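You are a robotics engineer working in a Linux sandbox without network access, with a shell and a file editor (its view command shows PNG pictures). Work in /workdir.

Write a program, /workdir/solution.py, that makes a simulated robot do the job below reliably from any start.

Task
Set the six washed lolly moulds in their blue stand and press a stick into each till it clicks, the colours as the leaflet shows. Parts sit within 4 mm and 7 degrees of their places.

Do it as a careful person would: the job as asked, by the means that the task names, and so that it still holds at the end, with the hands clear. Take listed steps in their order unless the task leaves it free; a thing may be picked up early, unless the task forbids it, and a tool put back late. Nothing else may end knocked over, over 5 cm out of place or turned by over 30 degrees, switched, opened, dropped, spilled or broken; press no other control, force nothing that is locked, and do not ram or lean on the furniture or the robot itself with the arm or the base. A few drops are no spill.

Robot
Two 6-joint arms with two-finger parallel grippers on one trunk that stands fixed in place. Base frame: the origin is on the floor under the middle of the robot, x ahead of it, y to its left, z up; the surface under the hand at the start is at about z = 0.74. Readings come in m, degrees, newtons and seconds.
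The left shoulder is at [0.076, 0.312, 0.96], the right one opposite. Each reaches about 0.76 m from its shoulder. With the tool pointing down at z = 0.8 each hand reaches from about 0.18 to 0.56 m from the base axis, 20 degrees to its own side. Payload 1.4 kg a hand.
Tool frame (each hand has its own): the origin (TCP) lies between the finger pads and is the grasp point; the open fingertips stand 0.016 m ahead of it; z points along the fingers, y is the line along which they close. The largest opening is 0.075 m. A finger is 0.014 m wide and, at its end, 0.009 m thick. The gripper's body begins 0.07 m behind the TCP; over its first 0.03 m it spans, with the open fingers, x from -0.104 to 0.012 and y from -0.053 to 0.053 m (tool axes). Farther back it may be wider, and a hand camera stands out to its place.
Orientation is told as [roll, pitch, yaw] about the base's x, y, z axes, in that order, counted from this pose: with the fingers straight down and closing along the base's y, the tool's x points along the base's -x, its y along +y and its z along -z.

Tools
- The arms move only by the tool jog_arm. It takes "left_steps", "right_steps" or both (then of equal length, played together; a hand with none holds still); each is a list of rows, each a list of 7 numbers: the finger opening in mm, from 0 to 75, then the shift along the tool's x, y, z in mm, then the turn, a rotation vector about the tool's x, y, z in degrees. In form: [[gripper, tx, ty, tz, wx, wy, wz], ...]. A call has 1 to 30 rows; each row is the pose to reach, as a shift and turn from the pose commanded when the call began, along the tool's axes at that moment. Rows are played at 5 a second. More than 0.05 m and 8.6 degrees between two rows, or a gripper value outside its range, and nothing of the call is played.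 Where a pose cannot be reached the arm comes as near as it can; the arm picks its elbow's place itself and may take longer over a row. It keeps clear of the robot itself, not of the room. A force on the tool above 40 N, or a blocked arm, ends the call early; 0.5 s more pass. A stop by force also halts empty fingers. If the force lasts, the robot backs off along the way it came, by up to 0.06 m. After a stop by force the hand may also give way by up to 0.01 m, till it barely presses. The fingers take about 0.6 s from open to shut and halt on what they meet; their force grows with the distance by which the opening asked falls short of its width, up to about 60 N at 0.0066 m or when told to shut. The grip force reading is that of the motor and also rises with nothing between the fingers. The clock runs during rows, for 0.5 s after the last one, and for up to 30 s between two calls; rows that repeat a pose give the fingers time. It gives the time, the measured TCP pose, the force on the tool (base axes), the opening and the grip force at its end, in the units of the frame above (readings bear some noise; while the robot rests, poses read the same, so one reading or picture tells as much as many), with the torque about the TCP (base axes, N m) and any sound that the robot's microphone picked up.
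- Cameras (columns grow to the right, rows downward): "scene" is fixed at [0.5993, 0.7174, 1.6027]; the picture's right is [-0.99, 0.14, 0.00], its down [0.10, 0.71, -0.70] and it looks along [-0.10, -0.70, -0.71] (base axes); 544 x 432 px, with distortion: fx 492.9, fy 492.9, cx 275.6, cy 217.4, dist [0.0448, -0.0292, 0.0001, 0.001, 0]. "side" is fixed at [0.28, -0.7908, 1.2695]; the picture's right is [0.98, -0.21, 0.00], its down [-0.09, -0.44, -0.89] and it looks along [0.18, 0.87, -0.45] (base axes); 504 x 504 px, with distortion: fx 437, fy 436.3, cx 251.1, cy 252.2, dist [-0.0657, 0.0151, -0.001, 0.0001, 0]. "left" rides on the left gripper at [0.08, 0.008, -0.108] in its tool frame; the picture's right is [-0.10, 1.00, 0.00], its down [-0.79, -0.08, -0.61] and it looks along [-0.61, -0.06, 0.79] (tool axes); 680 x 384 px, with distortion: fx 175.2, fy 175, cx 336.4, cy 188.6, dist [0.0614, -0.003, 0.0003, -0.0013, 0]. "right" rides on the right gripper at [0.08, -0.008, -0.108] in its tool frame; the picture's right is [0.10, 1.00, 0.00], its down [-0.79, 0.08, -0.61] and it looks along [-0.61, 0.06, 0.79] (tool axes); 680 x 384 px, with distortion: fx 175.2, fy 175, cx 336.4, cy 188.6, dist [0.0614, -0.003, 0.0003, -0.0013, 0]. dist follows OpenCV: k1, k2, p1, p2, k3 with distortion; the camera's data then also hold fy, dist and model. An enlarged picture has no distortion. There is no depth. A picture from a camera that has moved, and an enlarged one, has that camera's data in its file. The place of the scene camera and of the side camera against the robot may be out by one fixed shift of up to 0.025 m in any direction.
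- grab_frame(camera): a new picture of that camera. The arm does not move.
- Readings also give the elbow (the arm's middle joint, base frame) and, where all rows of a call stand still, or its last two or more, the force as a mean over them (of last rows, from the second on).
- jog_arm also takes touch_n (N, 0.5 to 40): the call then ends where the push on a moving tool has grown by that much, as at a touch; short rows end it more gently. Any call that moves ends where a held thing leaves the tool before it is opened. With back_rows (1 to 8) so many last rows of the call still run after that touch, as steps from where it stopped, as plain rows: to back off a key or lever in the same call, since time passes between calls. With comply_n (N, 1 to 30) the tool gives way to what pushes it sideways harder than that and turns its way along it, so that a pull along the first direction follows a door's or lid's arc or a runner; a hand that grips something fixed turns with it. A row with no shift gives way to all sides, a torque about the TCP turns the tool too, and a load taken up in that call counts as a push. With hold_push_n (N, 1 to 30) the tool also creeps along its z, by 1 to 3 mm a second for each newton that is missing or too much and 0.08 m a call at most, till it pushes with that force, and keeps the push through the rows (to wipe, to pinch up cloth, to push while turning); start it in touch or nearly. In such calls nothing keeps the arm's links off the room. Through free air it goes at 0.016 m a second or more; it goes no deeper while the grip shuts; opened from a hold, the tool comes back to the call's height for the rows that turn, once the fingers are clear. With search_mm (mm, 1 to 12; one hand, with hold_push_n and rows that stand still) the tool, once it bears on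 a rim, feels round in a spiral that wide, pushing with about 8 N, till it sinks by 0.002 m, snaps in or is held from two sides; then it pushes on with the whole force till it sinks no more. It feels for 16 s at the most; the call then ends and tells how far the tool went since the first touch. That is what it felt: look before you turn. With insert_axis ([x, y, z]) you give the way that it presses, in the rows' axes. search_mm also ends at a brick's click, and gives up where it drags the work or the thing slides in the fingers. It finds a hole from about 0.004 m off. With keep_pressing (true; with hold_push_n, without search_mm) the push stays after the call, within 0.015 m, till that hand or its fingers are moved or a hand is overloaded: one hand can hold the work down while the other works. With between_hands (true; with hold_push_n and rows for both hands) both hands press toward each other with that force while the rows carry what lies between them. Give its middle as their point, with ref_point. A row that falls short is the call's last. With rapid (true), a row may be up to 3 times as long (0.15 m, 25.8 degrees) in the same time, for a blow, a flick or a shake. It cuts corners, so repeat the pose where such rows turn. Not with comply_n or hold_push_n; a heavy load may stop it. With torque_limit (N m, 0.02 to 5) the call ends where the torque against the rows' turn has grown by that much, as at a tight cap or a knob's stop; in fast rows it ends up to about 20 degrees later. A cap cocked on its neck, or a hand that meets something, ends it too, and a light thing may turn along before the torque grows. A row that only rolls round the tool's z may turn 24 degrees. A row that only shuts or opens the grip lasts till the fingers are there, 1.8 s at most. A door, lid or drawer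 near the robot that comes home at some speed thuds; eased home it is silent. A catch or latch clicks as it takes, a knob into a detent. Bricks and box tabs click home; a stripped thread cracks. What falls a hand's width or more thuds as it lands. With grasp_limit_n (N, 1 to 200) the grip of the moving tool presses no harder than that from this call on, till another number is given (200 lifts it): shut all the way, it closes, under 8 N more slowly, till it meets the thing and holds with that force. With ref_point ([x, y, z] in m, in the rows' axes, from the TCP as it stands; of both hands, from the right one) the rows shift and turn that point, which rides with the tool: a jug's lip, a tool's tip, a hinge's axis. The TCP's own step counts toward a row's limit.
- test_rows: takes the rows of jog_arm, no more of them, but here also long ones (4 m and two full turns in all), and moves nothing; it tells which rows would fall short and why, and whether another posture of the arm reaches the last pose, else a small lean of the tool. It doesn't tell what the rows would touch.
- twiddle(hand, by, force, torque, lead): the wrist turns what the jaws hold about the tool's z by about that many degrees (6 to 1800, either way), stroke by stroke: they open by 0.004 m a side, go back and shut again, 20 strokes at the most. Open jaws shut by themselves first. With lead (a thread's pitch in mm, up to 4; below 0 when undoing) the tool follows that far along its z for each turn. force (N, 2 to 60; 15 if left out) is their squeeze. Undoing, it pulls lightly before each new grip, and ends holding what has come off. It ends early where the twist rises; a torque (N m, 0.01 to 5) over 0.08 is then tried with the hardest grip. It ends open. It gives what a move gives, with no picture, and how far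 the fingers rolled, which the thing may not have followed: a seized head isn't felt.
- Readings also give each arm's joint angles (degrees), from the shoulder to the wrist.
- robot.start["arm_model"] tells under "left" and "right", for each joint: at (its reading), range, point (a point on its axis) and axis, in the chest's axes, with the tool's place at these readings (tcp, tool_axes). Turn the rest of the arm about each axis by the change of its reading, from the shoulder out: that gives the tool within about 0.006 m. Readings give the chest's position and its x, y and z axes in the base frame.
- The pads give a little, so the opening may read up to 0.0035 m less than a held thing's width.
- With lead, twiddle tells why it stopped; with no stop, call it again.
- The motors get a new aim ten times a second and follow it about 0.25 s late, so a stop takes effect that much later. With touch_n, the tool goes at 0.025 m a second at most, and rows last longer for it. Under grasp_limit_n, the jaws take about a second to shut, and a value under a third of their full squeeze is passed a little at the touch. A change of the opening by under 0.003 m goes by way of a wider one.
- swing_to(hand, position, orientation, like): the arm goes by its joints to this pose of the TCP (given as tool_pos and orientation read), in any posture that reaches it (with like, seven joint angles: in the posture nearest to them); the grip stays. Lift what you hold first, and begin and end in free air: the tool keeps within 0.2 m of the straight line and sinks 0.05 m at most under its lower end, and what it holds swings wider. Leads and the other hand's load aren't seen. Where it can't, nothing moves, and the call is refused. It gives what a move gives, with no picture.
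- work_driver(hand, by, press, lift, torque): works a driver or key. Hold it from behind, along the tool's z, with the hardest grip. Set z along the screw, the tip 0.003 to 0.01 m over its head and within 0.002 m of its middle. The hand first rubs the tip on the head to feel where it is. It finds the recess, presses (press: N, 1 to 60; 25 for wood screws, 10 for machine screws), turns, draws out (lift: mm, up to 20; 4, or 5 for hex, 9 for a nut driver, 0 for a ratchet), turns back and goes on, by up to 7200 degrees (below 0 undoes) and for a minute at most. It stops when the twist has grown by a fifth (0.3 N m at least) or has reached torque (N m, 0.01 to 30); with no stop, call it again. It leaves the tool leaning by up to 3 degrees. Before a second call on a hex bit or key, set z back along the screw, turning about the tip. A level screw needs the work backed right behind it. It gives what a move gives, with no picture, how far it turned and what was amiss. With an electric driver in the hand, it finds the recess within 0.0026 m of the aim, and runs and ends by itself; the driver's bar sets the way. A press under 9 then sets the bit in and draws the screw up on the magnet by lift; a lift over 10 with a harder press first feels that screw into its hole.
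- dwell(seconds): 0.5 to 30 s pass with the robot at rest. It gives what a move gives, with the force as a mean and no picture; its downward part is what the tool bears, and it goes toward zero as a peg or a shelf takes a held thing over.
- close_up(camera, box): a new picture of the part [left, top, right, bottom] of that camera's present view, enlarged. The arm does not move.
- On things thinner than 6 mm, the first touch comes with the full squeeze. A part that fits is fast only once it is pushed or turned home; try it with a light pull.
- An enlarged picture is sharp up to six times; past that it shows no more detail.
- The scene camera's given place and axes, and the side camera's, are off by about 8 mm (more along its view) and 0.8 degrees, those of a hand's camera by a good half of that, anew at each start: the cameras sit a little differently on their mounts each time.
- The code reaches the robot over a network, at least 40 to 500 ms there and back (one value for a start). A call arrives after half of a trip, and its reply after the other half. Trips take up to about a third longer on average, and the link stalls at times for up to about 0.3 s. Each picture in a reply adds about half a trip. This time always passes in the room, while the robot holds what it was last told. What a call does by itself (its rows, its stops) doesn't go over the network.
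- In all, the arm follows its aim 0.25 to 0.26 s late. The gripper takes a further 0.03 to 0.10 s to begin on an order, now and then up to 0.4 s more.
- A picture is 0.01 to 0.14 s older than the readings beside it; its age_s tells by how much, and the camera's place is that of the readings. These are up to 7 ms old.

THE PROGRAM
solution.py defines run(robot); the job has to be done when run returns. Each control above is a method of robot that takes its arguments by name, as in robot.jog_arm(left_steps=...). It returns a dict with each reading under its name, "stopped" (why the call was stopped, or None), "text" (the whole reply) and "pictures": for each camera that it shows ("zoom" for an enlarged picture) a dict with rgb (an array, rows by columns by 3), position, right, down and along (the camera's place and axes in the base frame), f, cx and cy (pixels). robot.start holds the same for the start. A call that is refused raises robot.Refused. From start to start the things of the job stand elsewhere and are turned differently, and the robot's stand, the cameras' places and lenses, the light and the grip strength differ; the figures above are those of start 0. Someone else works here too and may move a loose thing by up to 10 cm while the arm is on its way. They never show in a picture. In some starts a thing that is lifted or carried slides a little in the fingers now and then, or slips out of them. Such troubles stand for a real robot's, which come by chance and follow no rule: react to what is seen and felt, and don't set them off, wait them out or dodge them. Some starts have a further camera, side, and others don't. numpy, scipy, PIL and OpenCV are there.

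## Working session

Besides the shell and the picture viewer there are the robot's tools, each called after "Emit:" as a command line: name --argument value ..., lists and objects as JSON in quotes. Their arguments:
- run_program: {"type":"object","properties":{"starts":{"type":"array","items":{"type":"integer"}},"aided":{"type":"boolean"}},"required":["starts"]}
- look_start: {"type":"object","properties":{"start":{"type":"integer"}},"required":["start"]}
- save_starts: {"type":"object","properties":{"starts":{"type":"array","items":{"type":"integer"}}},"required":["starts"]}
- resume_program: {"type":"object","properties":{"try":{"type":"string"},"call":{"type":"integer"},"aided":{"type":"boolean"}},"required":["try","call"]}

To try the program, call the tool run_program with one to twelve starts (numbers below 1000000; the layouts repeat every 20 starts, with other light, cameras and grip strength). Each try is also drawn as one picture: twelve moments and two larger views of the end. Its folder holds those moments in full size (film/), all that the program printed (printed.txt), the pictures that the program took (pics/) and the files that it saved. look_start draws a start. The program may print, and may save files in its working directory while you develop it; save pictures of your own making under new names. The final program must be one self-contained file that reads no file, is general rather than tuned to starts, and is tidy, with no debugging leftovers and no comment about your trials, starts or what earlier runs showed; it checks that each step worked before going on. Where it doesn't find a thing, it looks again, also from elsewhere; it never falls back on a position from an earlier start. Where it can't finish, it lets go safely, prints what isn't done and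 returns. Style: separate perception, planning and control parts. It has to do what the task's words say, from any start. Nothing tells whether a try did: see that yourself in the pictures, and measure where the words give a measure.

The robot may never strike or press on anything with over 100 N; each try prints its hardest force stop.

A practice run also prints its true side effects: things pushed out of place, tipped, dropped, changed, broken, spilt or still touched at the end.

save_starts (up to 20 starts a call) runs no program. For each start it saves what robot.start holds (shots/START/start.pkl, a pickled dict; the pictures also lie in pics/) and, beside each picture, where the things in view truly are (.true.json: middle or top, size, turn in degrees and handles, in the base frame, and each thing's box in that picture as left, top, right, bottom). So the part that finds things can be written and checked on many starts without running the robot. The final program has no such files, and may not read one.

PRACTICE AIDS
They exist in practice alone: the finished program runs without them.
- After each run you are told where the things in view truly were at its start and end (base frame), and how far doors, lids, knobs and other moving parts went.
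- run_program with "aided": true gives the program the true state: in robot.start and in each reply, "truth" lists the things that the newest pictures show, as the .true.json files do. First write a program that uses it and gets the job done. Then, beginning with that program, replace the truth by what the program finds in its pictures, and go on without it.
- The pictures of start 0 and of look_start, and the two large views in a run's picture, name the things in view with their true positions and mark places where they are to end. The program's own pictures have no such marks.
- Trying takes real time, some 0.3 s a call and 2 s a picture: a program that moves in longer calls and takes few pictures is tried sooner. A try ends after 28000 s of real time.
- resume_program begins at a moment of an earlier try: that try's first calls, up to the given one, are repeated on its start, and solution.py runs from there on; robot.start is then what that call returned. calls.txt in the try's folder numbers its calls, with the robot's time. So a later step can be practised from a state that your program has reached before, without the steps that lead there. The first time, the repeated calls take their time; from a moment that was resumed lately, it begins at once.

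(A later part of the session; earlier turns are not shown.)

```bash
cd /workdir && cat src/2_perception.py
```

```text
# ======================================================================================
# Perception
# ======================================================================================

# Hue and its tolerance in degrees, then the ramps over saturation and brightness.
COLOURS = {
    "red": (359, 12, (0.55, 0.68), (0.15, 0.25)),
    "orange": (22, 13, (0.66, 0.76), (0.40, 0.55)),
    "yellow": (50, 12, (0.55, 0.68), (0.30, 0.45)),
    "green": (137, 32, (0.35, 0.50), (0.12, 0.20)),
    "purple": (275, 28, (0.35, 0.50), (0.12, 0.20)),
    "pink": (344, 20, (0.18, 0.26), (0.40, 0.55)),
    "blue": (220, 20, (0.35, 0.50), (0.08, 0.15)),
}
STICK_COLOURS = ("red", "orange", "yellow", "green", "purple", "pink")


def ramp(x, low, high):
    return np.clip((x - low) / (high - low), 0, 1)


def sample(image, uv):
    if not uv.size:
        return np.zeros(uv.shape[:-1] + image.shape[2:], image.dtype)
    flat = uv.reshape(-1, uv.shape[-2], 2).astype(np.float32)
    values = cv2.remap(image, flat[..., 0], flat[..., 1], cv2.INTER_LINEAR, borderMode=cv2.BORDER_REPLICATE)
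    return values.reshape(uv.shape[:-1] + image.shape[2:])


def white_balance(rgb):
    """Channel gains that make the brightest nearly grey things in a picture neutral."""
    pixels = rgb.reshape(-1, 3).astype(np.float32)
    low, high = pixels.min(1), pixels.max(1)
    grey = pixels[(low > 0.72 * high) & (high < 248) & (low > 100)]
    if len(grey) < 100:
        return np.ones(3, np.float32)
    white = np.median(grey[grey.min(1) >= np.percentile(grey.min(1), 80)], 0)
    return (white.mean() / white).astype(np.float32)


class View:
    """An undistorted picture with the pose of its camera; what the own hand covers counts as unseen."""

    def __init__(self, picture, camera, gains, own_hand=()):
        self.camera, self.focal = camera, picture["f"]
        self.centre = np.array([picture["cx"], picture["cy"]])
        self.image = cv2.GaussianBlur(picture["rgb"].astype(np.float32), (0, 0), 0.8)
        balanced = np.where(self.image.min(2, keepdims=True) > 245, self.image, self.image * gains)
        self.hue, self.saturation, self.value = cv2.split(cv2.cvtColor(balanced / 255, cv2.COLOR_RGB2HSV))
        self.paleness = np.minimum(balanced.min(2) / 255, 1) * ramp(self.saturation, 0.75, 0.25)
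        self.maps = {}
        self.open = np.zeros(self.image.shape[:2], np.float32)
        self.open[4:-4, 4:-4] = 1
        for corners in own_hand:
            shadow = cv2.convexHull(self.project(corners).round().astype(np.int32))
            cv2.fillConvexPoly(self.open, shadow, 0)
            cv2.polylines(self.open, [shadow], True, 0, 5)

    @property
    def eye(self):
        return self.camera[:3, 3]

    def local(self, points):
        return (points - self.eye) @ self.camera[:3, :3]

    def project(self, points):
        local = self.local(points)
        return self.centre + self.focal * local[..., :2] / np.maximum(local[..., 2:], 1e-3)

    def ray(self, pixel):
        return self.camera[:3, :3] @ np.r_[(pixel - self.centre) / self.focal, 1]

    def at_height(self, pixel, height):
        """Where a pixel's ray meets a level plane; None where it does not."""
        ray = self.ray(pixel)
        return self.eye + ray * (height - self.eye[2]) / ray[2] if ray[2] < -0.1 and height < self.eye[2] else None

    def pixels_per_metre(self, point):
        return self.focal / max(self.local(point)[2], 0.03)

    def likeness(self, colour, slack=1.0):
        """For each pixel, from 0 to 1, how much it looks like the colour; more slack lets more pass."""
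        if (colour, slack) not in self.maps:
            if colour == "white":
                like = ramp(self.saturation, 0.26, 0.16) * ramp(self.value, 0.25, 0.55)
            elif colour == "black":
                like = ramp(self.value, 0.42, 0.30)
            else:
                hue, tolerance, saturation, value = COLOURS[colour]
                off = np.abs((self.hue - hue + 180) % 360 - 180) / slack
                like = ramp(off, tolerance, 0.7 * tolerance) * ramp(self.saturation * slack, *saturation)
                like *= ramp(self.value * slack ** 2, *value)
                if colour == "pink":
                    like *= ramp(self.saturation / slack, 0.66, 0.56)
            self.maps[colour, slack] = like.astype(np.float32)
        return self.maps[colour, slack]

    def contrast(self, colour):
        """As likeness(), but a part still stands out where it is shaded or tinted by its neighbours."""
        if colour in STICK_COLOURS:
            return (self.likeness(colour) + self.likeness(colour, 1.3) + self.likeness(colour, 1.8)) / 3
        return self.paleness if colour == "white" else self.likeness(colour)


@dataclass
class Fit:
    """A pose found in a picture. Support is the share of the visible outline that was found there."""
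    pose: np.ndarray
    covariance: np.ndarray
    support: float
    seen: float

    def good(self, support=0.6, seen=0.3):
        return self.support >= support and self.seen >= seen


def spread(shift, tilt, height=None, spin=None):
    """A pose's covariance from standard deviations: shifts in millimetres, turns in degrees."""
    return np.diag(np.r_[MM * np.array([shift, shift, height or shift]), DEG * np.array([tilt, tilt, spin or tilt])]) ** 2


def grip_spread(tool):
    """How a part may sit otherwise than thought between flat fingers."""
    axes = np.kron(np.eye(2), tool[:3, :3])
    return axes @ np.diag(np.r_[MM * np.array([5, 1.5, 5]), DEG * np.array([2, 6, 2])]) ** 2 @ axes.T


def in_sight(view, points, screens):
    """Which points are in the picture and not behind one of the screens."""
    visible = (view.local(points)[:, 2] > 0.02) & (sample(view.open, view.project(points)) > 0.5)
    nearer = points + 1.5 * MM * unit(view.eye - points)
    for body in screens:
        to_body = inverse(body.pose)
        visible &= ~body.shape.blocks(place(to_body, view.eye), place(to_body, nearer), margin=0.5 * MM)
    return visible


def trace(view, shape, T, screens):
    """The visible outline of a shape: points, edge normals, and the share of the whole that it is."""
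    spacing = np.clip(5 / view.pixels_per_metre(T[:3, 3]), 1.5 * MM, 4 * MM)
    points, normals = shape.outline(place(inverse(T), view.eye), spacing)
    points, normals = place(T, points), normals @ T[:3, :3].T
    visible = in_sight(view, points, screens)
    return points[visible], normals[visible], visible.sum() / max(len(visible), 1)


def find_edges(view, colour, pixels, directions, reach):
    """For each outline pixel, the offset along its direction to the best edge, and whether there is one."""
    offsets = np.arange(-reach - 2.5, reach + 2.51, 0.5)
    lines = pixels[:, None] + offsets[:, None] * directions[:, None]
    shades, like = sample(view.image, lines), sample(view.contrast(colour), lines)
    slope = np.linalg.norm(shades[:, 2:] - shades[:, :-2], axis=2)
    before, here, after = slope[:, 3:-5], slope[:, 4:-4], slope[:, 5:-3]
    inner, outer, offsets = like[:, 1:-9], like[:, 9:-1], offsets[5:-5]
    gate = ramp(inner, 0.04, 0.3) * (0.25 + np.clip((inner - outer) / (inner + outer + 0.1), -0.15, 1))
    if colour == "blue":
        value = sample(view.value, lines)
        gate *= (value[:, 1:-9] / np.maximum(value[:, :-9].max(1, keepdims=True), 0.05)) ** 2
    is_edge = (here >= before) & (here >= after) & (here > 2.5)
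    score = is_edge * np.sqrt(here) * gate * np.exp(-(offsets / (1.2 * reach)) ** 2)
    best = np.arange(len(pixels)), score.argmax(1)
    bend = np.minimum(before[best] - 2 * here[best] + after[best], -1e-6)
    return offsets[best[1]] + 0.25 * (before[best] - after[best]) / bend, score[best] > 0


def refine(view, shape, colour, guess, doubt, screens=(), reach=3 * MM, expected=None):
    """Move a shape from the guess until its outline lies on the picture's edges."""
    T, expected = guess, guess if expected is None else expected
    prior = np.linalg.inv(doubt)
    widest = max(3.0, reach * view.pixels_per_metre(guess[:3, 3]))
    for search in np.round(np.r_[widest, np.geomspace(widest, 2, 6), 2] * 2) / 2:
        points, normals, seen = trace(view, shape, T, screens)
        if len(points) < 12:
            return Fit(T, doubt, 0.0, seen)
        across = (normals @ view.camera[:3, :3])[:, :2]
        length = np.maximum(np.linalg.norm(across, axis=1, keepdims=True), 0.1)
        offsets, found = find_edges(view, colour, view.project(points), across / length, search)
        pull = normals * view.focal / (view.local(points)[:, 2:] * length)
        J = np.hstack([pull, np.cross(points - T[:3, 3], pull)])
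        step, scale = np.zeros(6), max(0.6, search / 4)
        for _ in range(4):
            weight = found / (scale ** 2 + (offsets - J @ step) ** 2) / 2
            information = J.T @ (J * weight[:, None]) + prior
            step = np.linalg.solve(information, J.T @ (weight * offsets) + prior @ gap(T, expected))
        T = twisted(T, step)
    support = np.mean(found & (np.abs(offsets - J @ step) < max(1.0, 0.4 * MM * view.pixels_per_metre(T[:3, 3]))))
    return Fit(T, np.linalg.inv(information), support, seen)


def slide(view, shape, colour, guess, shifts, step, screens=()):
    """The shift of the guess that puts the most colour just inside its outline and the least outside."""
    points, normals, seen = trace(view, shape, guess, screens)
    if len(points) < 12:
        return 0.0, guess
    every = max(1, len(points) // 120)
    points, across = points[::every], unit((normals[::every] @ view.camera[:3, :3])[:, :2])
    depth = max(1.5, 0.7 * step * view.pixels_per_metre(guess[:3, 3]))
    pixels = view.project(points + shifts[:, None])
    like = view.contrast(colour)
    score = sum(sample(like, pixels - k * depth * across) - sample(like, pixels + k * depth * across) for k in (0.5, 1))
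    score = np.mean(score * sample(view.open, pixels), 1) / 2 * min(1, seen / 0.4)
    return score.max(), shifted(guess, shifts[score.argmax()])


def locate(view, shape, colour, guess, doubt, screens=(), span=9 * MM):
    """Find a shape that is within some distance of the guess."""
    step = max(span / 5, 1.5 * MM)
    shifts = grid(steps(span, step), steps(span, step), steps(span, 3 * step)) @ view.camera[:3, :3].T
    starts = [guess, slide(view, shape, colour, guess, shifts, step, screens)[1]]
    fits = [refine(view, shape, colour, start, doubt, screens, expected=guess) for start in starts]
    return max(fits, key=lambda fit: fit.support * min(fit.seen, 0.5))


def locate_part(view, part, screens):
    """Find a part that rests near where it was thought to be."""
    doubt = spread(4, 0.5) if part.racked else spread(2, 1.5, 3) if part.done else spread(4, 3)
    return locate(view, part.seen_shape, part.colour, part.pose, doubt, screens, 12 * MM)


def locate_held(view, part, tool, screens):
    """Find a part between the fingers, where it may have slid or swung."""
    best = None
    for swing in (0, 12, -12, 25, -25, 40, -40):
        guess = tool @ pose(turn([0, swing * DEG, 0])) @ inverse(tool) @ part.pose
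        fit = locate(view, part.shape, part.colour, guess, grip_spread(tool), screens, 15 * MM)
        best = fit if best is None or fit.support > best.support + 0.05 else best
        if best.good(0.75):
            break
    return best


def blobs(mask, smallest):
    """The outer contours of a mask's patches, the largest first."""
    contours = cv2.findContours(mask.astype(np.uint8), cv2.RETR_EXTERNAL, cv2.CHAIN_APPROX_NONE)[0]
    return sorted((c for c in contours if cv2.contourArea(c) >= smallest), key=cv2.contourArea, reverse=True)


def middle(contour):
    m = cv2.moments(contour)
    return np.array([m["m10"], m["m01"]]) / m["m00"]


def find_stand(view, open_holes=HOLES):
    """The stand, anywhere in the picture, with its x axis pointing away from the robot; else None."""
    top, whole, fits = SURFACE_HEIGHT + 5 * MM + STAND_HEIGHT, StandOutline(open_holes, walls=True), []
    shifts = grid(steps(48 * MM, 6 * MM), steps(48 * MM, 6 * MM), steps(24 * MM, 12 * MM))
    for contour in blobs(view.likeness("blue") > 0.5, 600)[:2]:
        spot = view.at_height(middle(cv2.convexHull(contour)), top - STAND_HEIGHT / 2)
        if spot is None:
            continue
        guesses = [pose(swung(heading, 0), np.r_[spot[:2], top]) for heading in range(-90, 90, 6)]
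        ranked = sorted((slide(view, whole, "blue", g, shifts, 8 * MM) for g in guesses), key=lambda s: -s[0])
        for _, guess in ranked[:3]:
            rough = refine(view, whole, "blue", guess, spread(20, 4), reach=12 * MM)
            rough = refine(view, whole, "blue", rough.pose, spread(20, 4), reach=4 * MM)
            fits.append(refine(view, StandOutline(open_holes), "blue", rough.pose, spread(20, 4)))
    fits = [fit for fit in fits if fit.good(0.6, 0.5)]
    if not fits:
        return None
    best = max(fits, key=lambda fit: fit.support)
    if best.pose[0, 0] < 0:
        best.pose = best.pose @ pose(swung(180, 0))
    return best


def locate_stand(view, guess, doubt, open_holes=HOLES, screens=(), span=9 * MM):
    """Find the stand near a guess, by its silhouette first and then by the rims of its top."""
    rough = locate(view, StandOutline(open_holes, walls=True), "blue", guess, doubt, screens, span)
    fits = [refine(view, StandOutline(open_holes), "blue", start, doubt, screens, expected=guess)
            for start in (guess, rough.pose)]
    return max(fits, key=lambda fit: fit.support)


def read_plan(view):
    """The colours in the leaflet's view from above, back row first and each row from the left; else None."""
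    blue, discs = view.likeness("blue"), []
    for colour in STICK_COLOURS:
        found = []
        for contour in blobs(view.likeness(colour) > 0.4, 40)[:8]:
            hull = cv2.convexHull(contour)
            if len(hull) < 5:
                continue
            centre, axes, _ = cv2.fitEllipse(hull)
            halo = centre + 1.35 * (hull[:, 0] - centre)
            oval = cv2.contourArea(contour) / max(np.pi * axes[0] * axes[1] / 4, 1)
            if 0.75 < oval < 1.1 and np.mean(sample(blue, halo) > 0.4) > 0.8:
                found.append(np.array(centre))
        discs.append(found)
    cells = grid((0, 1), (0, 1, 2))
    for centres in map(np.array, product(*discs)):
        ray = view.ray(centres.mean(0))
        upward = unit(view.project(view.eye + ray + 0.01 * UP) - centres.mean(0))
        for row in combinations(range(6), 3):
            other = [i for i in range(6) if i not in row]
            rise = centres[list(row)].mean(0) - centres[other].mean(0)
            if unit(rise) @ upward < 0.3:
                continue
            rightward = centres @ (-rise[1], rise[0])
            order = sorted(row, key=rightward.__getitem__) + sorted(other, key=rightward.__getitem__)
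            warp = cv2.findHomography(centres[order], cells)[0]
            if warp is not None and np.abs(cv2.perspectiveTransform(centres[None, order], warp)[0] - cells).max() < 0.06:
                return tuple(STICK_COLOURS[i] for i in order)
    return None


def rest_height(kind, tilt):
    """How high a part's origin is over the surface on which it rests with its axis tilted so."""
    heights, radii = kind.shape.profile.T
    return np.max(radii * np.sin(tilt * DEG) - heights * np.cos(tilt * DEG))


def filled(view, shape, colour, T, screens):
    """The share of a part's inside that has its colour, leaving out what is hidden."""
    heights = np.linspace(shape.low + 4 * MM, shape.high - 4 * MM, 16)
    core = place(T, heights[:, None] * UP)
    across = unit(np.cross(T[:3, 2], core - view.eye)) * shape.radius(heights)[:, None]
    points = np.vstack([core + k * across for k in (-0.5, 0, 0.5)])
    points = points[in_sight(view, points, screens)]
    return np.mean(sample(view.likeness(colour, 1.8), view.project(points)) > 0.3) if len(points) else 0.0


def resting_poses(kind, floor):
    """The ways in which a part may lie or stand by itself on a floor: height, heading and tilt."""
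    return [(floor + rest_height(kind, tilt), heading, tilt)
            for tilt in kind.rest_tilts for heading in headings(tilt)]


def fallen_poses(kind, floor):
    """As resting_poses(), but at any tilt, and also on top of the other things."""
    return [(floor + level * MM + rest_height(kind, tilt), heading, tilt)
            for level in (0, 30, 60, 90) for tilt in range(10, 180, 20) for heading in headings(tilt)]


def headings(tilt):
    return np.linspace(0, 360, max(1, round(24 * np.sin(tilt * DEG))), endpoint=False)


def explain(view, kind, colour, pixel, poses, height_doubt, screens):
    """The part, in one of the poses, that best fits the patch of colour round a pixel; None if none fits."""
    shifts = grid(steps(36 * MM, 4 * MM), steps(36 * MM, 4 * MM), (0,))
    trials, fits = [], []
    for height, heading, tilt in poses:
        spot = view.at_height(pixel, height)
        if spot is not None:
            part = Part(kind, colour, pose(swung(heading, tilt), spot), racked=kind is STICK and tilt == 0)
            score, part.pose = slide(view, part.seen_shape, colour, part.pose, shifts, 4 * MM, screens)
            trials.append((score, part))
    for score, part in sorted(trials, key=lambda trial: -trial[0])[:4 + len(trials) // 50]:
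        if score < 0.2:
            break
        doubt, shape = spread(10, 1 if part.racked else 8, height_doubt), part.seen_shape
        fit = refine(view, shape, colour, part.pose, doubt, screens, 5 * MM)
        fit = refine(view, shape, colour, fit.pose, doubt, screens, expected=part.pose)
        part.pose = squared(fit.pose)
        if fit.good(0.8, 0.55) and filled(view, shape, colour, fit.pose, screens) > 0.8:
            fits.append((2 * fit.support + score, part))
    return max(fits, key=lambda fit: fit[0])[1] if fits else None


def find_parts(view, kind, colour, floor, screens, in_area, count, fallen=False):
    """Up to count parts of a colour within an area, other than the screens. Fallen ones may rest anyhow."""
    found, screens = [], list(screens)
    mask = ((view.likeness(colour) > 0.5) & (view.open > 0)).astype(np.uint8)
    mask = cv2.morphologyEx(mask, cv2.MORPH_CLOSE, np.ones((3, 3), np.uint8))
    depth, patches = cv2.distanceTransform(mask, cv2.DIST_L2, 3), cv2.connectedComponents(mask)[1]
    hard_tries = 3 * fallen
    for _ in range(200):
        known = [body for body in screens if isinstance(body, Part) and body.colour == colour]
        for part in known:
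            if view.local(part.pose[:3, 3])[2] > 0.08:
                shadow = view.project(place(part.pose, part.seen_shape.skin))
                cv2.fillConvexPoly(depth, cv2.convexHull(shadow.astype(np.int32)), 0)
        _, thickness, _, seed = cv2.minMaxLoc(depth)
        if thickness < 2 or len(found) >= count:
            break
        near = cv2.circle(np.zeros_like(mask), seed, int(2 * thickness) + 2, 1, -1)
        depth[(near > 0) & (patches == patches[seed[::-1]])] = 0
        spot = view.at_height(np.array(seed), floor + 40 * MM)
        if spot is None or not in_area(spot) or not 5 * MM < thickness / view.pixels_per_metre(spot) < 35 * MM:
            continue
        part = explain(view, kind, colour, np.array(seed), resting_poses(kind, floor), 4, screens)
        if part is None and hard_tries:
            hard_tries -= 1
            part = explain(view, kind, colour, np.array(seed), fallen_poses(kind, floor), 12, screens)
        if part and all(np.linalg.norm(other.pose[:3, 3] - part.pose[:3, 3]) > 25 * MM for other in known):
            found.append(part)
            screens.append(part)
    return found
```

```bash
cd /workdir && cat src/3_planning.py src/4_control.py
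```

```text
# ======================================================================================
# Planning
# ======================================================================================

GRIP_POINT = MM * np.array([-1, 0, 4])
HOLE_ORDER = (2, 1, 0, 5, 4, 3)
RACK_HEIGHT = 53 * MM
SHALLOWER = 6 * MM
STAND_OFF = 45 * MM
HOVER = 12 * MM
ROOMY = 15 * MM
TIGHT = 2.5 * MM
PASS_COST = 3
HEAD_LEANS = np.r_[-60:20:10, 20:61:5]
PASSING_LEANS = np.r_[-100:141:10]
SHANK_LEANS = np.r_[-100:-49:10, 80:181:10]
SPINS = np.array([pose(swung(spin, 0)) for spin in range(0, 360, 10)])
SHOULDER_DEGREE = DEG * np.array([0, 1, 0, 0, 0, 0])


class Scene:
    """What is known of the room. It is levelled on the stand as that was first seen."""

    def __init__(self):
        self.stand = None
        self.colours = None
        self.parts = []
        self.racks = []

    @property
    def floor(self):
        return self.stand.pose[2, 3] - STAND_HEIGHT if self.stand else SURFACE_HEIGHT + 0.12

    def bodies(self, *without):
        stand = [self.stand] if self.stand else []
        return [body for body in stand + self.racks + self.parts if body not in without]

    def seat(self, kind, hole):
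        """The pose in which a part is to end."""
        return self.stand.pose @ pose(pos=HOLES[hole] + (RIM_HEIGHT * UP if kind is STICK else 0))

    def seated(self, kind, hole):
        return next((part for part in self.parts if part.kind is kind and part.hole == hole), None)

    def open_holes(self):
        return [spot for hole, spot in enumerate(HOLES) if not self.seated(MOULD, hole)]

    def free_seats(self, kind):
        return [hole for hole in HOLE_ORDER if not self.seated(kind, hole) and (kind is MOULD or self.seated(MOULD, hole))]

    def loose(self, colour):
        """The parts of a colour that are not home: the least troublesome and nearest to the stand first."""
        return sorted((part for part in self.parts if part.colour == colour and not part.done),
                      key=lambda part: (part.setbacks, np.linalg.norm(part.pose[:3, 3] - self.stand.pose[:3, 3])))

    def lacks(self, colour):
        """For how many parts of a colour the place is not known."""
        return (len(HOLES) if colour == "white" else 1) - sum(part.colour == colour for part in self.parts)

    def missing(self):
        """The kinds and colours of the parts whose place is not known, and how many of each."""
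        wanted = [(MOULD, "white")] + [(STICK, colour) for colour in STICK_COLOURS]
        return [(kind, colour, self.lacks(colour)) for kind, colour in wanted if self.lacks(colour)]

    def undone(self):
        """The kinds and holes that are still to do, in working order."""
        done = {(part.kind, part.hole) for part in self.parts if part.done}
        return [step for step in product((MOULD, STICK), HOLE_ORDER) if step not in done]

    def move_stand(self, T):
        self.stand.pose = T
        for part in self.parts:
            if part.hole is not None:
                part.pose = self.seat(part.kind, part.hole)

    def note_racks(self):
        """Take it that a beam runs under each racked stick, on to its nearest neighbour."""
        spots = [part.pose[:3, 3] for part in self.parts if part.racked]
        pairs = {tuple(sorted(np.argsort(np.linalg.norm((spots - spot)[:, :2], axis=1))[:2])) for spot in spots}
        self.racks = []
        for pair in pairs:
            a, b = spots[pair[0]], spots[pair[-1]]
            ends, sides = (-25 * MM, np.linalg.norm(b - a) + 25 * MM), (-14 * MM, 14 * MM)
            heading = np.arctan2(b[1] - a[1], b[0] - a[0]) / DEG
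            self.racks.append(Body(Hull(grid(ends, sides, (0, RACK_HEIGHT))), pose(swung(heading, 0), (*a[:2], self.floor))))


def clearance(carried, tools, bodies, floor=-np.inf):
    """For each tool pose, how far what the tool carries keeps from the bodies and the floor, up to ROOMY."""
    room = np.full(len(tools), ROOMY)
    for mover in carried:
        poses = tools @ mover.pose
        corners = place(poses, mover.shape.corners)
        low, high = corners.min(1), corners.max(1)
        room = np.minimum(room, low[:, 2] - floor)
        for body in bodies:
            box = place(body.pose, body.shape.corners)
            near = np.flatnonzero(np.all((low < box.max(0) + ROOMY) & (high > box.min(0) - ROOMY), 1))
            if len(near):
                relative = inverse(body.pose) @ poses[near]
                room[near] = np.min([room[near], body.shape.distance(place(relative, mover.shape.skin)).min(1),
                                     mover.shape.distance(place(inverse(relative), body.shape.skin)).min(1)], 0)
    return room


def wished_axes(arm, spots):
    """The tool's axes that suit an arm at some spots, each scaled by how much it matters: the tool leans
    away from the arm's foot, with the camera behind it."""
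    outward = unit((spots - arm.chain.points[0]) * (1, 1, 0))
    sin, cos = np.sin(35 * DEG), np.cos(35 * DEG)
    return np.stack([-cos * outward - sin * UP, 0 * outward, 2 * (sin * outward - cos * UP)], -1) / 3


def comfort(arm, ways):
    """How easily an arm reaches each way (a few tool poses in a row); -inf where it does not."""
    scores = np.sum(wished_axes(arm, ways[..., :3, 3]) * ways[..., :3, :3], (-2, -1)).min(1)
    tried = scores > 0.25
    if tried.any():
        q, reached = arm.chain.solve(ways[tried].reshape(-1, 4, 4))
        scores[tried] += np.where(reached, arm.chain.ease(q), -np.inf).reshape(-1, ways.shape[1]).min(1)
    return np.where(tried, scores, -np.inf)


def roominess(room):
    return np.where(room > TIGHT, 2 * np.sqrt(np.abs(room) / ROOMY) - 2, -np.inf)


def best_way(arm, ways, carried, bodies, floor, bonus=0.0):
    """The score and the index of the way that is easiest to reach and clearest."""
    bounds, best = comfort(arm, ways) + bonus, (-np.inf, None)
    order = np.argsort(-bounds)
    for first in range(0, len(order), 4):
        some = order[first:first + 4]
        if bounds[some[0]] <= best[0]:
            break
        room = clearance(carried, ways[some].reshape(-1, 4, 4), bodies, floor).reshape(len(some), -1).min(1)
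        best = max([best, *zip(bounds[some] + roominess(room), some)], key=lambda entry: entry[0])
    return best


def opening_for(kind, height):
    """The opening with which the fingers go round a part, and leave it."""
    return max(2 * kind.shape.radius(height) + 18 * MM, 34 * MM)


def grasps(kind, height, leans, bonus, depths=(0,)):
    """Tool poses in a part's frame at which the open hand keeps off the part, each with its bonus."""
    tools = np.array([backed(pose(aim(0, lean), height * UP) @ pose(pos=-GRIP_POINT), depth)
                      for depth in depths for lean in leans])
    bonus = np.concatenate([bonus - depth / SHALLOWER for depth in depths])
    room = clearance(hand_bodies(opening_for(kind, height)), tools, [Body(kind.shape, np.eye(4))])
    good = (room > 1.5 * MM) & np.isfinite(bonus)
    return (SPINS @ tools[good, None]).reshape(-1, 4, 4), np.repeat(bonus[good], len(SPINS))


def grip_height(grip):
    """Where along its axis a part is held."""
    return place(inverse(grip), GRIP_POINT)[2]


def backed(tool, distance=STAND_OFF):
    return tool @ pose(pos=-distance * UP)


def approach(tools):
    """For each of some tool poses, the way from the stand-off to it."""
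    return np.stack([backed(tools), tools], 1)


def lift_of(part):
    """The shift that lifts a part free; one that stands may have its foot in a hole."""
    axis = part.pose[:3, 2]
    return (HOVER - part.shape.low) * axis if angle(axis, UP) < 45 * DEG else 35 * MM * UP


def rise_of(part):
    """How far over its seat a part is lined up: its foot then clears the rims of the seated moulds."""
    return (HOVER - part.shape.low + (RIM_HEIGHT if part.kind is MOULD else 0)) * UP


def best_put(arm, scene, part, grip, hole):
    """The score and the pose, turned as suits the arm, in which a part that is held so is to end."""
    seats = scene.seat(part.kind, hole) @ SPINS
    down = seats @ inverse(grip)
    ways = np.stack([shifted(down, rise_of(part)), down, backed(down)], 1)
    hand = hand_bodies(opening_for(part.kind, grip_height(grip)))
    score, index = best_way(arm, ways, hand, scene.bodies(part), scene.floor)
    return score, None if index is None else seats[index]


def plan_put(arm, scene, hole):
    """The pose in which the held part is to end; None if the arm cannot put it there."""
    return best_put(arm, scene, arm.part, arm.grip, hole)[1] if grip_height(arm.grip) > 0 else None


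def head_grasps(arm, scene, part, hole, depths=(0,)):
    """The grasps at a part's head with which an arm can put it in its hole."""
    head = part.kind.head
    grips = [inverse(pose(aim(0, lean), head * UP) @ pose(pos=-GRIP_POINT)) for lean in HEAD_LEANS]
    scores = np.array([best_put(arm, scene, part, grip, hole)[0] for grip in grips])
    return head, *grasps(part.kind, head, HEAD_LEANS, scores - np.abs(HEAD_LEANS - 25) / 40, depths)


def passing_grasps(kind, height, depths=(0,)):
    """The grasps at one end of a part that leave the other end free for the other hand."""
    leans, wished = (SHANK_LEANS, 110) if height < 0 else (PASSING_LEANS, 50)
    off_centre = abs(height - kind.shanks[0]) / (20 * MM) if height < 0 else 0
    return height, *grasps(kind, height, leans, -np.abs(np.abs(leans) - wished) / 40 - off_centre, depths)


@dataclass
class Grasp:
    """A hand's pose in a part's frame, and the opening with which it goes there."""
    arm: object
    tool: np.ndarray
    opening: float


def repetition(failed, tools):
    """A penalty for each tool pose that grips where a failed one did, and more if it also leans the same way."""
    penalty = np.zeros(len(tools))
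    for tool in failed:
        shift, tilt = np.linalg.norm(gap(tool, tools).reshape(-1, 2, 3), axis=2).T
        penalty += (shift < 12 * MM) * (2 + 2 * (tilt < 20 * DEG))
    return penalty


def plan_pick(arms, scene, part, hole, failed=()):
    """The best grasp with which an arm can bring the part home or else pass it on; None if there is none."""
    kind, depths = part.kind, (0, SHALLOWER)
    floor = min(scene.floor, cloud([part])[:, 2].min() + 2 * MM)
    best = -np.inf, None
    for arm in arms:
        choices = [(0, head_grasps(arm, scene, part, hole, depths))]
        choices += [(PASS_COST * (1 + (height > 0)), passing_grasps(kind, height, depths))
                    for height in kind.shanks + (kind.head,)]
        for cost, (height, options, bonus) in choices:
            if len(options) and bonus.max() + 2 - cost > best[0]:
                tools, opening = part.pose @ options, opening_for(kind, height)
                ways = np.stack([backed(tools), tools, shifted(tools, lift_of(part))], 1)
                score, index = best_way(arm, ways, hand_bodies(opening), scene.bodies(part), floor,
                                        bonus - cost - repetition(failed, tools))
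                if score > best[0]:
                    best = score, Grasp(arm, options[index], opening)
    return best[1]


def offers(giver, scene):
    """Poses low over the work in which an arm can hold out its part, and how easily."""
    spots = scene.stand.pose[:3, 3] + grid((-0.07, -0.01), (-0.05, 0.01, 0.07), (0.11, 0.15))
    tools = []
    for spot in spots:
        attitudes = grid(giver.chain.bearing(spot) + np.r_[-40:41:20], range(20, 81, 15), range(-90, 91, 18))
        rots = Rotation.from_euler("ZYZ", attitudes * (1, -1, -1), degrees=True).as_matrix() @ TOOL_DOWN
        tools += [pose(rot, spot - rot @ giver.grip[:3, 3]) for rot in rots]
    tools = np.array(tools)
    scores = comfort(giver, approach(tools)) - 5 * (tools[:, 2, 3] - spots[0, 2])
    return tools[np.isfinite(scores)], scores[np.isfinite(scores)]


def plan_meeting(giver, taker, scene, hole):
    """The best way to pass the held part on: the giver's pose and the taker's grasp; None if there is none."""
    part, kind = giver.part, giver.part.kind
    held_at = grip_height(giver.grip)
    height, options, bonus = head_grasps(taker, scene, part, hole) if held_at < 0 else passing_grasps(kind, kind.shanks[0])
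    giving, taking = hand_bodies(opening_for(kind, held_at)), hand_bodies(opening_for(kind, height))
    facing = (giver.grip @ options)[:, 2, 2]
    options, bonus = options[facing < 0.2], (bonus - facing)[facing < 0.2]
    bonus += 2 * roominess(clearance(taking, giver.grip @ options, giving))
    tools, scores = offers(giver, scene)
    parts = tools @ giver.grip
    wished = np.swapaxes(parts[:, :3, :3], 1, 2) @ wished_axes(taker, parts[:, :3, 3])
    hopes = scores[:, None] + bonus + wished.reshape(-1, 9) @ options[:, :3, :3].reshape(-1, 9).T
    i, j = np.unravel_index(np.argsort(-hopes, axis=None)[:min(3000, np.isfinite(hopes).sum())], hopes.shape)
    tools, takes, options = tools[i], parts[i] @ options[j], options[j]
    totals = scores[i] + bonus[j] + comfort(taker, approach(takes))
    for k in np.argsort(-totals)[:min(300, np.isfinite(totals).sum())]:
        if all(clearance(hand, approach(tool[None])[0], scene.bodies(part), scene.floor).min() >= ROOMY
               for hand, tool in ((giving, tools[k]), (taking, takes[k]))):
            return tools[k], Grasp(taker, options[k], opening_for(kind, height))
    return None


def plan_park(arm):
    """A pose beside the work that leaves it free for the other arm."""
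    foot = arm.chain.points[0]
    spot = foot + (0.23, np.sign(foot[1]) * 0.16, 0.08)
    return pose(aim(arm.chain.bearing(spot), 20), spot)


def plan_view(arm, scene, target, distance, azimuth=0, tilt=20, roll=0):
    """A clear pose, as near as may be to the wished attitude, from which the hand's camera sees the target."""
    changes = grid((0, -15, 15, -30, 30), (0, -10, 10, 20, 30, 40))
    azimuth += arm.chain.bearing(target)
    tools = np.array([backed(pose(aim(azimuth + a, tilt + t) @ turn(roll * DEG * UP), target), distance)
                      for a, t in changes])
    good = arm.chain.solve(tools)[1] & (clearance(arm.carried(), tools, scene.bodies(arm.part), scene.floor) >= ROOMY)
    return tools[good][np.linalg.norm(changes[good], axis=1).argmin()] if good.any() else None


def plan_route(arm, scene, goal, others):
    """Joint angles that lead an arm to a true pose, over whatever is in the way; None if there is no way."""
    (end,), (reached,) = arm.chain.solve(goal[None], spare=0.3)
    if not reached:
        return None
    carried, bodies, best = arm.carried(), scene.bodies(arm.part) + others, None
    for first, second in sorted(product((0, 6, 13, 22), repeat=2), key=sum):
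        corners = np.array([arm.q, arm.q - first * SHOULDER_DEGREE, end - second * SHOULDER_DEGREE, end])
        legs = [np.linspace(a, b, int(np.abs(b - a).max() / (1.5 * DEG)) + 1, endpoint=False)
                for a, b in zip(corners, corners[1:]) if np.any(a != b)]
        route = np.vstack(legs + [end])
        tools = arm.chain.true(route)[0]
        room = clearance(carried, tools, bodies, scene.floor)
        wished = [np.linalg.norm(tools[:, :3, 3] - tools[k, :3, 3], axis=1) / 4 + room[k] for k in (0, -1)]
        lack = np.max(np.minimum(np.min(wished, 0), ROOMY) - room)
        if best is None or lack < best[0]:
            best = lack, route
        if lack < 1 * MM:
            break
    return best[1] if best[0] < 10 * MM else None


def plan_set_down(arm, scene):
    """A tool pose at which the held part, as level as may be, touches a free place of the board; or None."""
    tools, offsets = [], grid((-0.02, 0.02, 0.06, 0.1), steps(0.28, 0.04), (0,))
    for spot, tilt in product(scene.stand.pose[:3, 3] + offsets, (15, 35, 55)):
        tool = pose(aim(arm.chain.bearing(spot), tilt), spot)
        tools.append(shifted(tool, (scene.floor + 3 * MM - cloud(arm.carried(tool))[:, 2].min()) * UP))
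    tools = np.array(tools)
    ways = np.stack([shifted(tools, 0.07 * UP), tools, backed(tools)], 1)
    index = best_way(arm, ways, arm.carried(), scene.bodies(arm.part), -np.inf, -np.abs(tools @ arm.grip)[:, 2, 2])[1]
    return None if index is None else tools[index]
# ======================================================================================
# Control
# ======================================================================================

WIDE_OPEN = 75 * MM
EMPTY = 1.5 * MM
ROW_SHIFT = 45 * MM
ROW_TURN = 7.5 * DEG
ROWS_PER_CALL = 30
STRAIGHT_ELBOW = 45 * DEG


class Trouble(Exception):
    """A step did not work out."""


def camera_pose(picture):
    axes = np.array([picture["right"], picture["down"], picture["along"]]).T
    return pose(Rotation.from_matrix(axes).as_matrix(), picture["position"])


class Arm:
    """One arm with its hand and camera. Callers give and get true poses."""

    def __init__(self, robot, side):
        self.robot, self.side = robot, side
        self.chain = Chain(robot.start, side)
        self.note(robot.start)
        self.opening = WIDE_OPEN
        self.lens = robot.start["pictures"][side]
        self.told_mount = self.mount = inverse(self.reading) @ camera_pose(self.lens)
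        self.gains = np.ones(3, np.float32)
        self.partner = self.part = self.grip = None
        self.snapped = False

    def note(self, reply):
        rot = Rotation.from_euler("xyz", reply[f"{self.side}_orientation"], degrees=True).as_matrix()
        self.q = DEG * np.array(reply[f"{self.side}_joint angles"])[self.chain.used]
        self.note_pose(pose(rot @ TOOL_DOWN, reply[f"{self.side}_tool_pos"]))
        self.width = float(np.clip(reply[f"{self.side}_gripper_width"], 0, WIDE_OPEN))
        self.force = np.array(reply[f"{self.side}_ft_force"])  # DEV

    def note_pose(self, reading):
        self.reading = reading
        self.q = self.chain.joints_at(reading, self.q)

    @property
    def tool(self):
        return self.chain.true(self.q[None])[0][0]

    @property
    def has_lost(self):
        return self.part is not None and self.width < EMPTY

    def carried(self, tool=np.eye(4)):
        """The hand and what it holds."""
        held = [Body(self.part.shape, tool @ self.grip)] if self.part else []
        return hand_bodies(self.width, tool) + held

    def hold(self, part):
        self.part, self.grip = part, inverse(self.tool) @ part.pose

    def play(self, readings, **options):
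        """Play rows that lead through these read poses. The motors' lag at the start carries over."""
        relative = inverse(self.reading) @ np.array(readings)
        rows = np.c_[np.full(len(relative), self.opening / MM), relative[:, :3, 3] / MM,
                     Rotation.from_matrix(relative[:, :3, :3]).as_rotvec(degrees=True)]
        try:
            reply = self.robot.jog_arm(**{f"{self.side}_steps": rows.round(3).tolist()}, **options)
        except self.robot.Refused as refusal:
            raise Trouble(f"a move of the {self.side} arm was refused: {refusal}") from refusal
        self.note(reply)
        self.partner.note(reply)
        if self.part:
            self.part.pose = self.tool @ self.grip
        self.snapped |= any(sound in str(reply.get("heard")) for sound in ("snap", "click"))
        if reply["stopped"] or "heard" in reply or "out of reach" in reply["text"]: print("reply", self.side, reply["stopped"], reply.get("heard"), self.width, self.force, self.tool[:3, 3], [v for k, v in reply.items() if "reach" in k])  # DEV
        return reply

    def follow(self, readings, pace=1.0, **options):
        """Move along a finely sampled path of read poses, easing in and out. Gives the last reply."""
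        moves = gap(readings[:-1], readings[1:])
        rows = np.maximum(np.linalg.norm(moves[:, :3], axis=1) / ROW_SHIFT, np.linalg.norm(moves[:, 3:], axis=1) / ROW_TURN)
        passed = np.r_[0, np.cumsum(rows + 1e-9)]
        times = np.linspace(0, 1, int(1.35 * passed[-1] / pace) + 2)[1:]
        spots = np.interp(passed[-1] * (times - 0.3 * np.sin(2 * np.pi * times) / (2 * np.pi)), passed, range(len(passed)))
        before = np.minimum(spots.astype(int), len(moves) - 1)
        path = [twisted(readings[i], moves[i] * (spot - i)) for i, spot in zip(before, spots)]
        for first in range(0, len(path), ROWS_PER_CALL):
            reply = self.play(path[first:first + ROWS_PER_CALL], **options)
            if reply["stopped"] or "out of reach" in reply["text"]:
                break
        return reply

    def reading_for(self, goal):
        (q,), (reached,) = self.chain.solve(goal[None], spare=0.0)
        if not reached:
            raise Trouble(f"a pose is out of the {self.side} arm's reach")
        return self.chain.read(q[None])[0][0]

    def reach(self, goal, pace=0.5, **options):
        """Move straight to a true pose. Gives the reply."""
        return self.follow(np.array([self.reading, self.reading_for(goal)]), pace, **options)

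    def check(self, reply):
        if reply["stopped"]:
            raise Trouble(f"the {self.side} arm was stopped: {reply['stopped']}")
        if "out of reach" in reply["text"]:
            raise Trouble(f"the {self.side} arm fell short of its goal")
        if self.has_lost:
            raise Trouble(f"the {self.part.name} slipped out of the {self.side} hand")

    def go(self, goal, pace=0.5, **options):
        self.check(self.reach(goal, pace, **options))

    def back_off(self, start):
        """Go straight to a pose and on along the way that the fingers came, as far as the arm reaches."""
        if not within(self.tool, start, 5 * MM, 5 * DEG):
            self.reach(start)
        goals = np.array([backed(start, share * STAND_OFF) for share in (1, 0.75, 0.5)])
        for goal in goals[self.chain.solve(goals, spare=0.0)[1]][:1]:
            self.reach(goal)

    def travel(self, route):
        """Move along a route of joint angles. A nearly straight arm takes longer to come to rest than it reads."""
        self.check(self.follow(self.chain.read(np.vstack([self.q, route]))[0]))
        if self.q[2] < STRAIGHT_ELBOW:
            self.note(self.robot.dwell(seconds=1.5))

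    def settle(self, goal):
        """Make up for the joints' friction until the tool stands at the goal."""
        for _ in range(3):
            if within(self.tool, goal, 1.2 * MM, 1 * DEG):
                return
            self.go(goal)

    def set_fingers(self, opening, **options):
        self.opening = opening
        return self.play([self.reading], **options)

    def shut(self):
        if self.set_fingers(0)["stopped"]:
            self.set_fingers(0)

    def look(self, points=None, at_fingers=False):
        """An enlarged picture round the points, or of the whole view."""
        size = np.array(self.lens["rgb"].shape[1::-1], float)
        low, high = np.zeros(2), size
        if points is not None:
            local = place(inverse(self.tool @ self.mount), points)
            flat = np.clip(local[:, :2] / np.maximum(local[:, 2:], 0.02), -2, 2)
            flat *= 1 + self.lens.get("dist", [0])[0] * np.sum(flat ** 2, 1, keepdims=True)
            pixels = np.clip((self.lens["cx"], self.lens["cy"]) + self.lens["f"] * flat, 0, size)
            part = size * np.clip(np.max((np.ptp(pixels, axis=0) + 24) / size), 0.25, 1)
            low = np.clip((pixels.min(0) + pixels.max(0) - part) / 2, 0, size - part)
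            high = low + part
        picture = self.robot.close_up(camera=self.side, box=np.r_[low, high].round().astype(int).tolist())["pictures"]["zoom"]
        self.note_pose(camera_pose(picture) @ inverse(self.told_mount))
        tool = self.tool
        own_hand = [place(tool, body.shape.corners) for body in hand_bodies(self.width)[:3]]
        return View(picture, tool @ self.mount, self.gains, () if at_fingers else own_hand)

    def find_fingers(self):
        """Correct the camera's place on the hand by where it sees the fingers. Tells whether it saw them."""
        information, pull = [], []
        for opening in (30 * MM, WIDE_OPEN):
            self.set_fingers(opening)
            view = self.look(place(self.tool, grid((-0.03, 0.01), (-0.05, 0.05), (-0.03, 0.02))), at_fingers=True)
            fit = locate(view, FingerOutline(self.width), "black", self.tool, spread(6, 0.3), span=12 * MM)
            if fit.good(0.65):
                information.append(np.linalg.inv(fit.covariance))
                pull.append(information[-1] @ gap(self.tool, fit.pose))
        if len(pull) < 2:
            return False
        self.mount = inverse(twisted(self.tool, np.linalg.solve(sum(information), sum(pull)))) @ self.tool @ self.mount
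        return True

    def learn(self, fit, known):
        """Calibrate on a thing of known pose, which the camera has just seen as in the fit."""
        tool = self.tool
        lever = np.eye(6)
        lever[:3, 3:] = np.cross(tool[:3, 3] - fit.pose[:3, 3], np.eye(3))
        self.chain.learn(self.q, known @ inverse(fit.pose) @ tool, lever @ fit.covariance @ lever.T)
```

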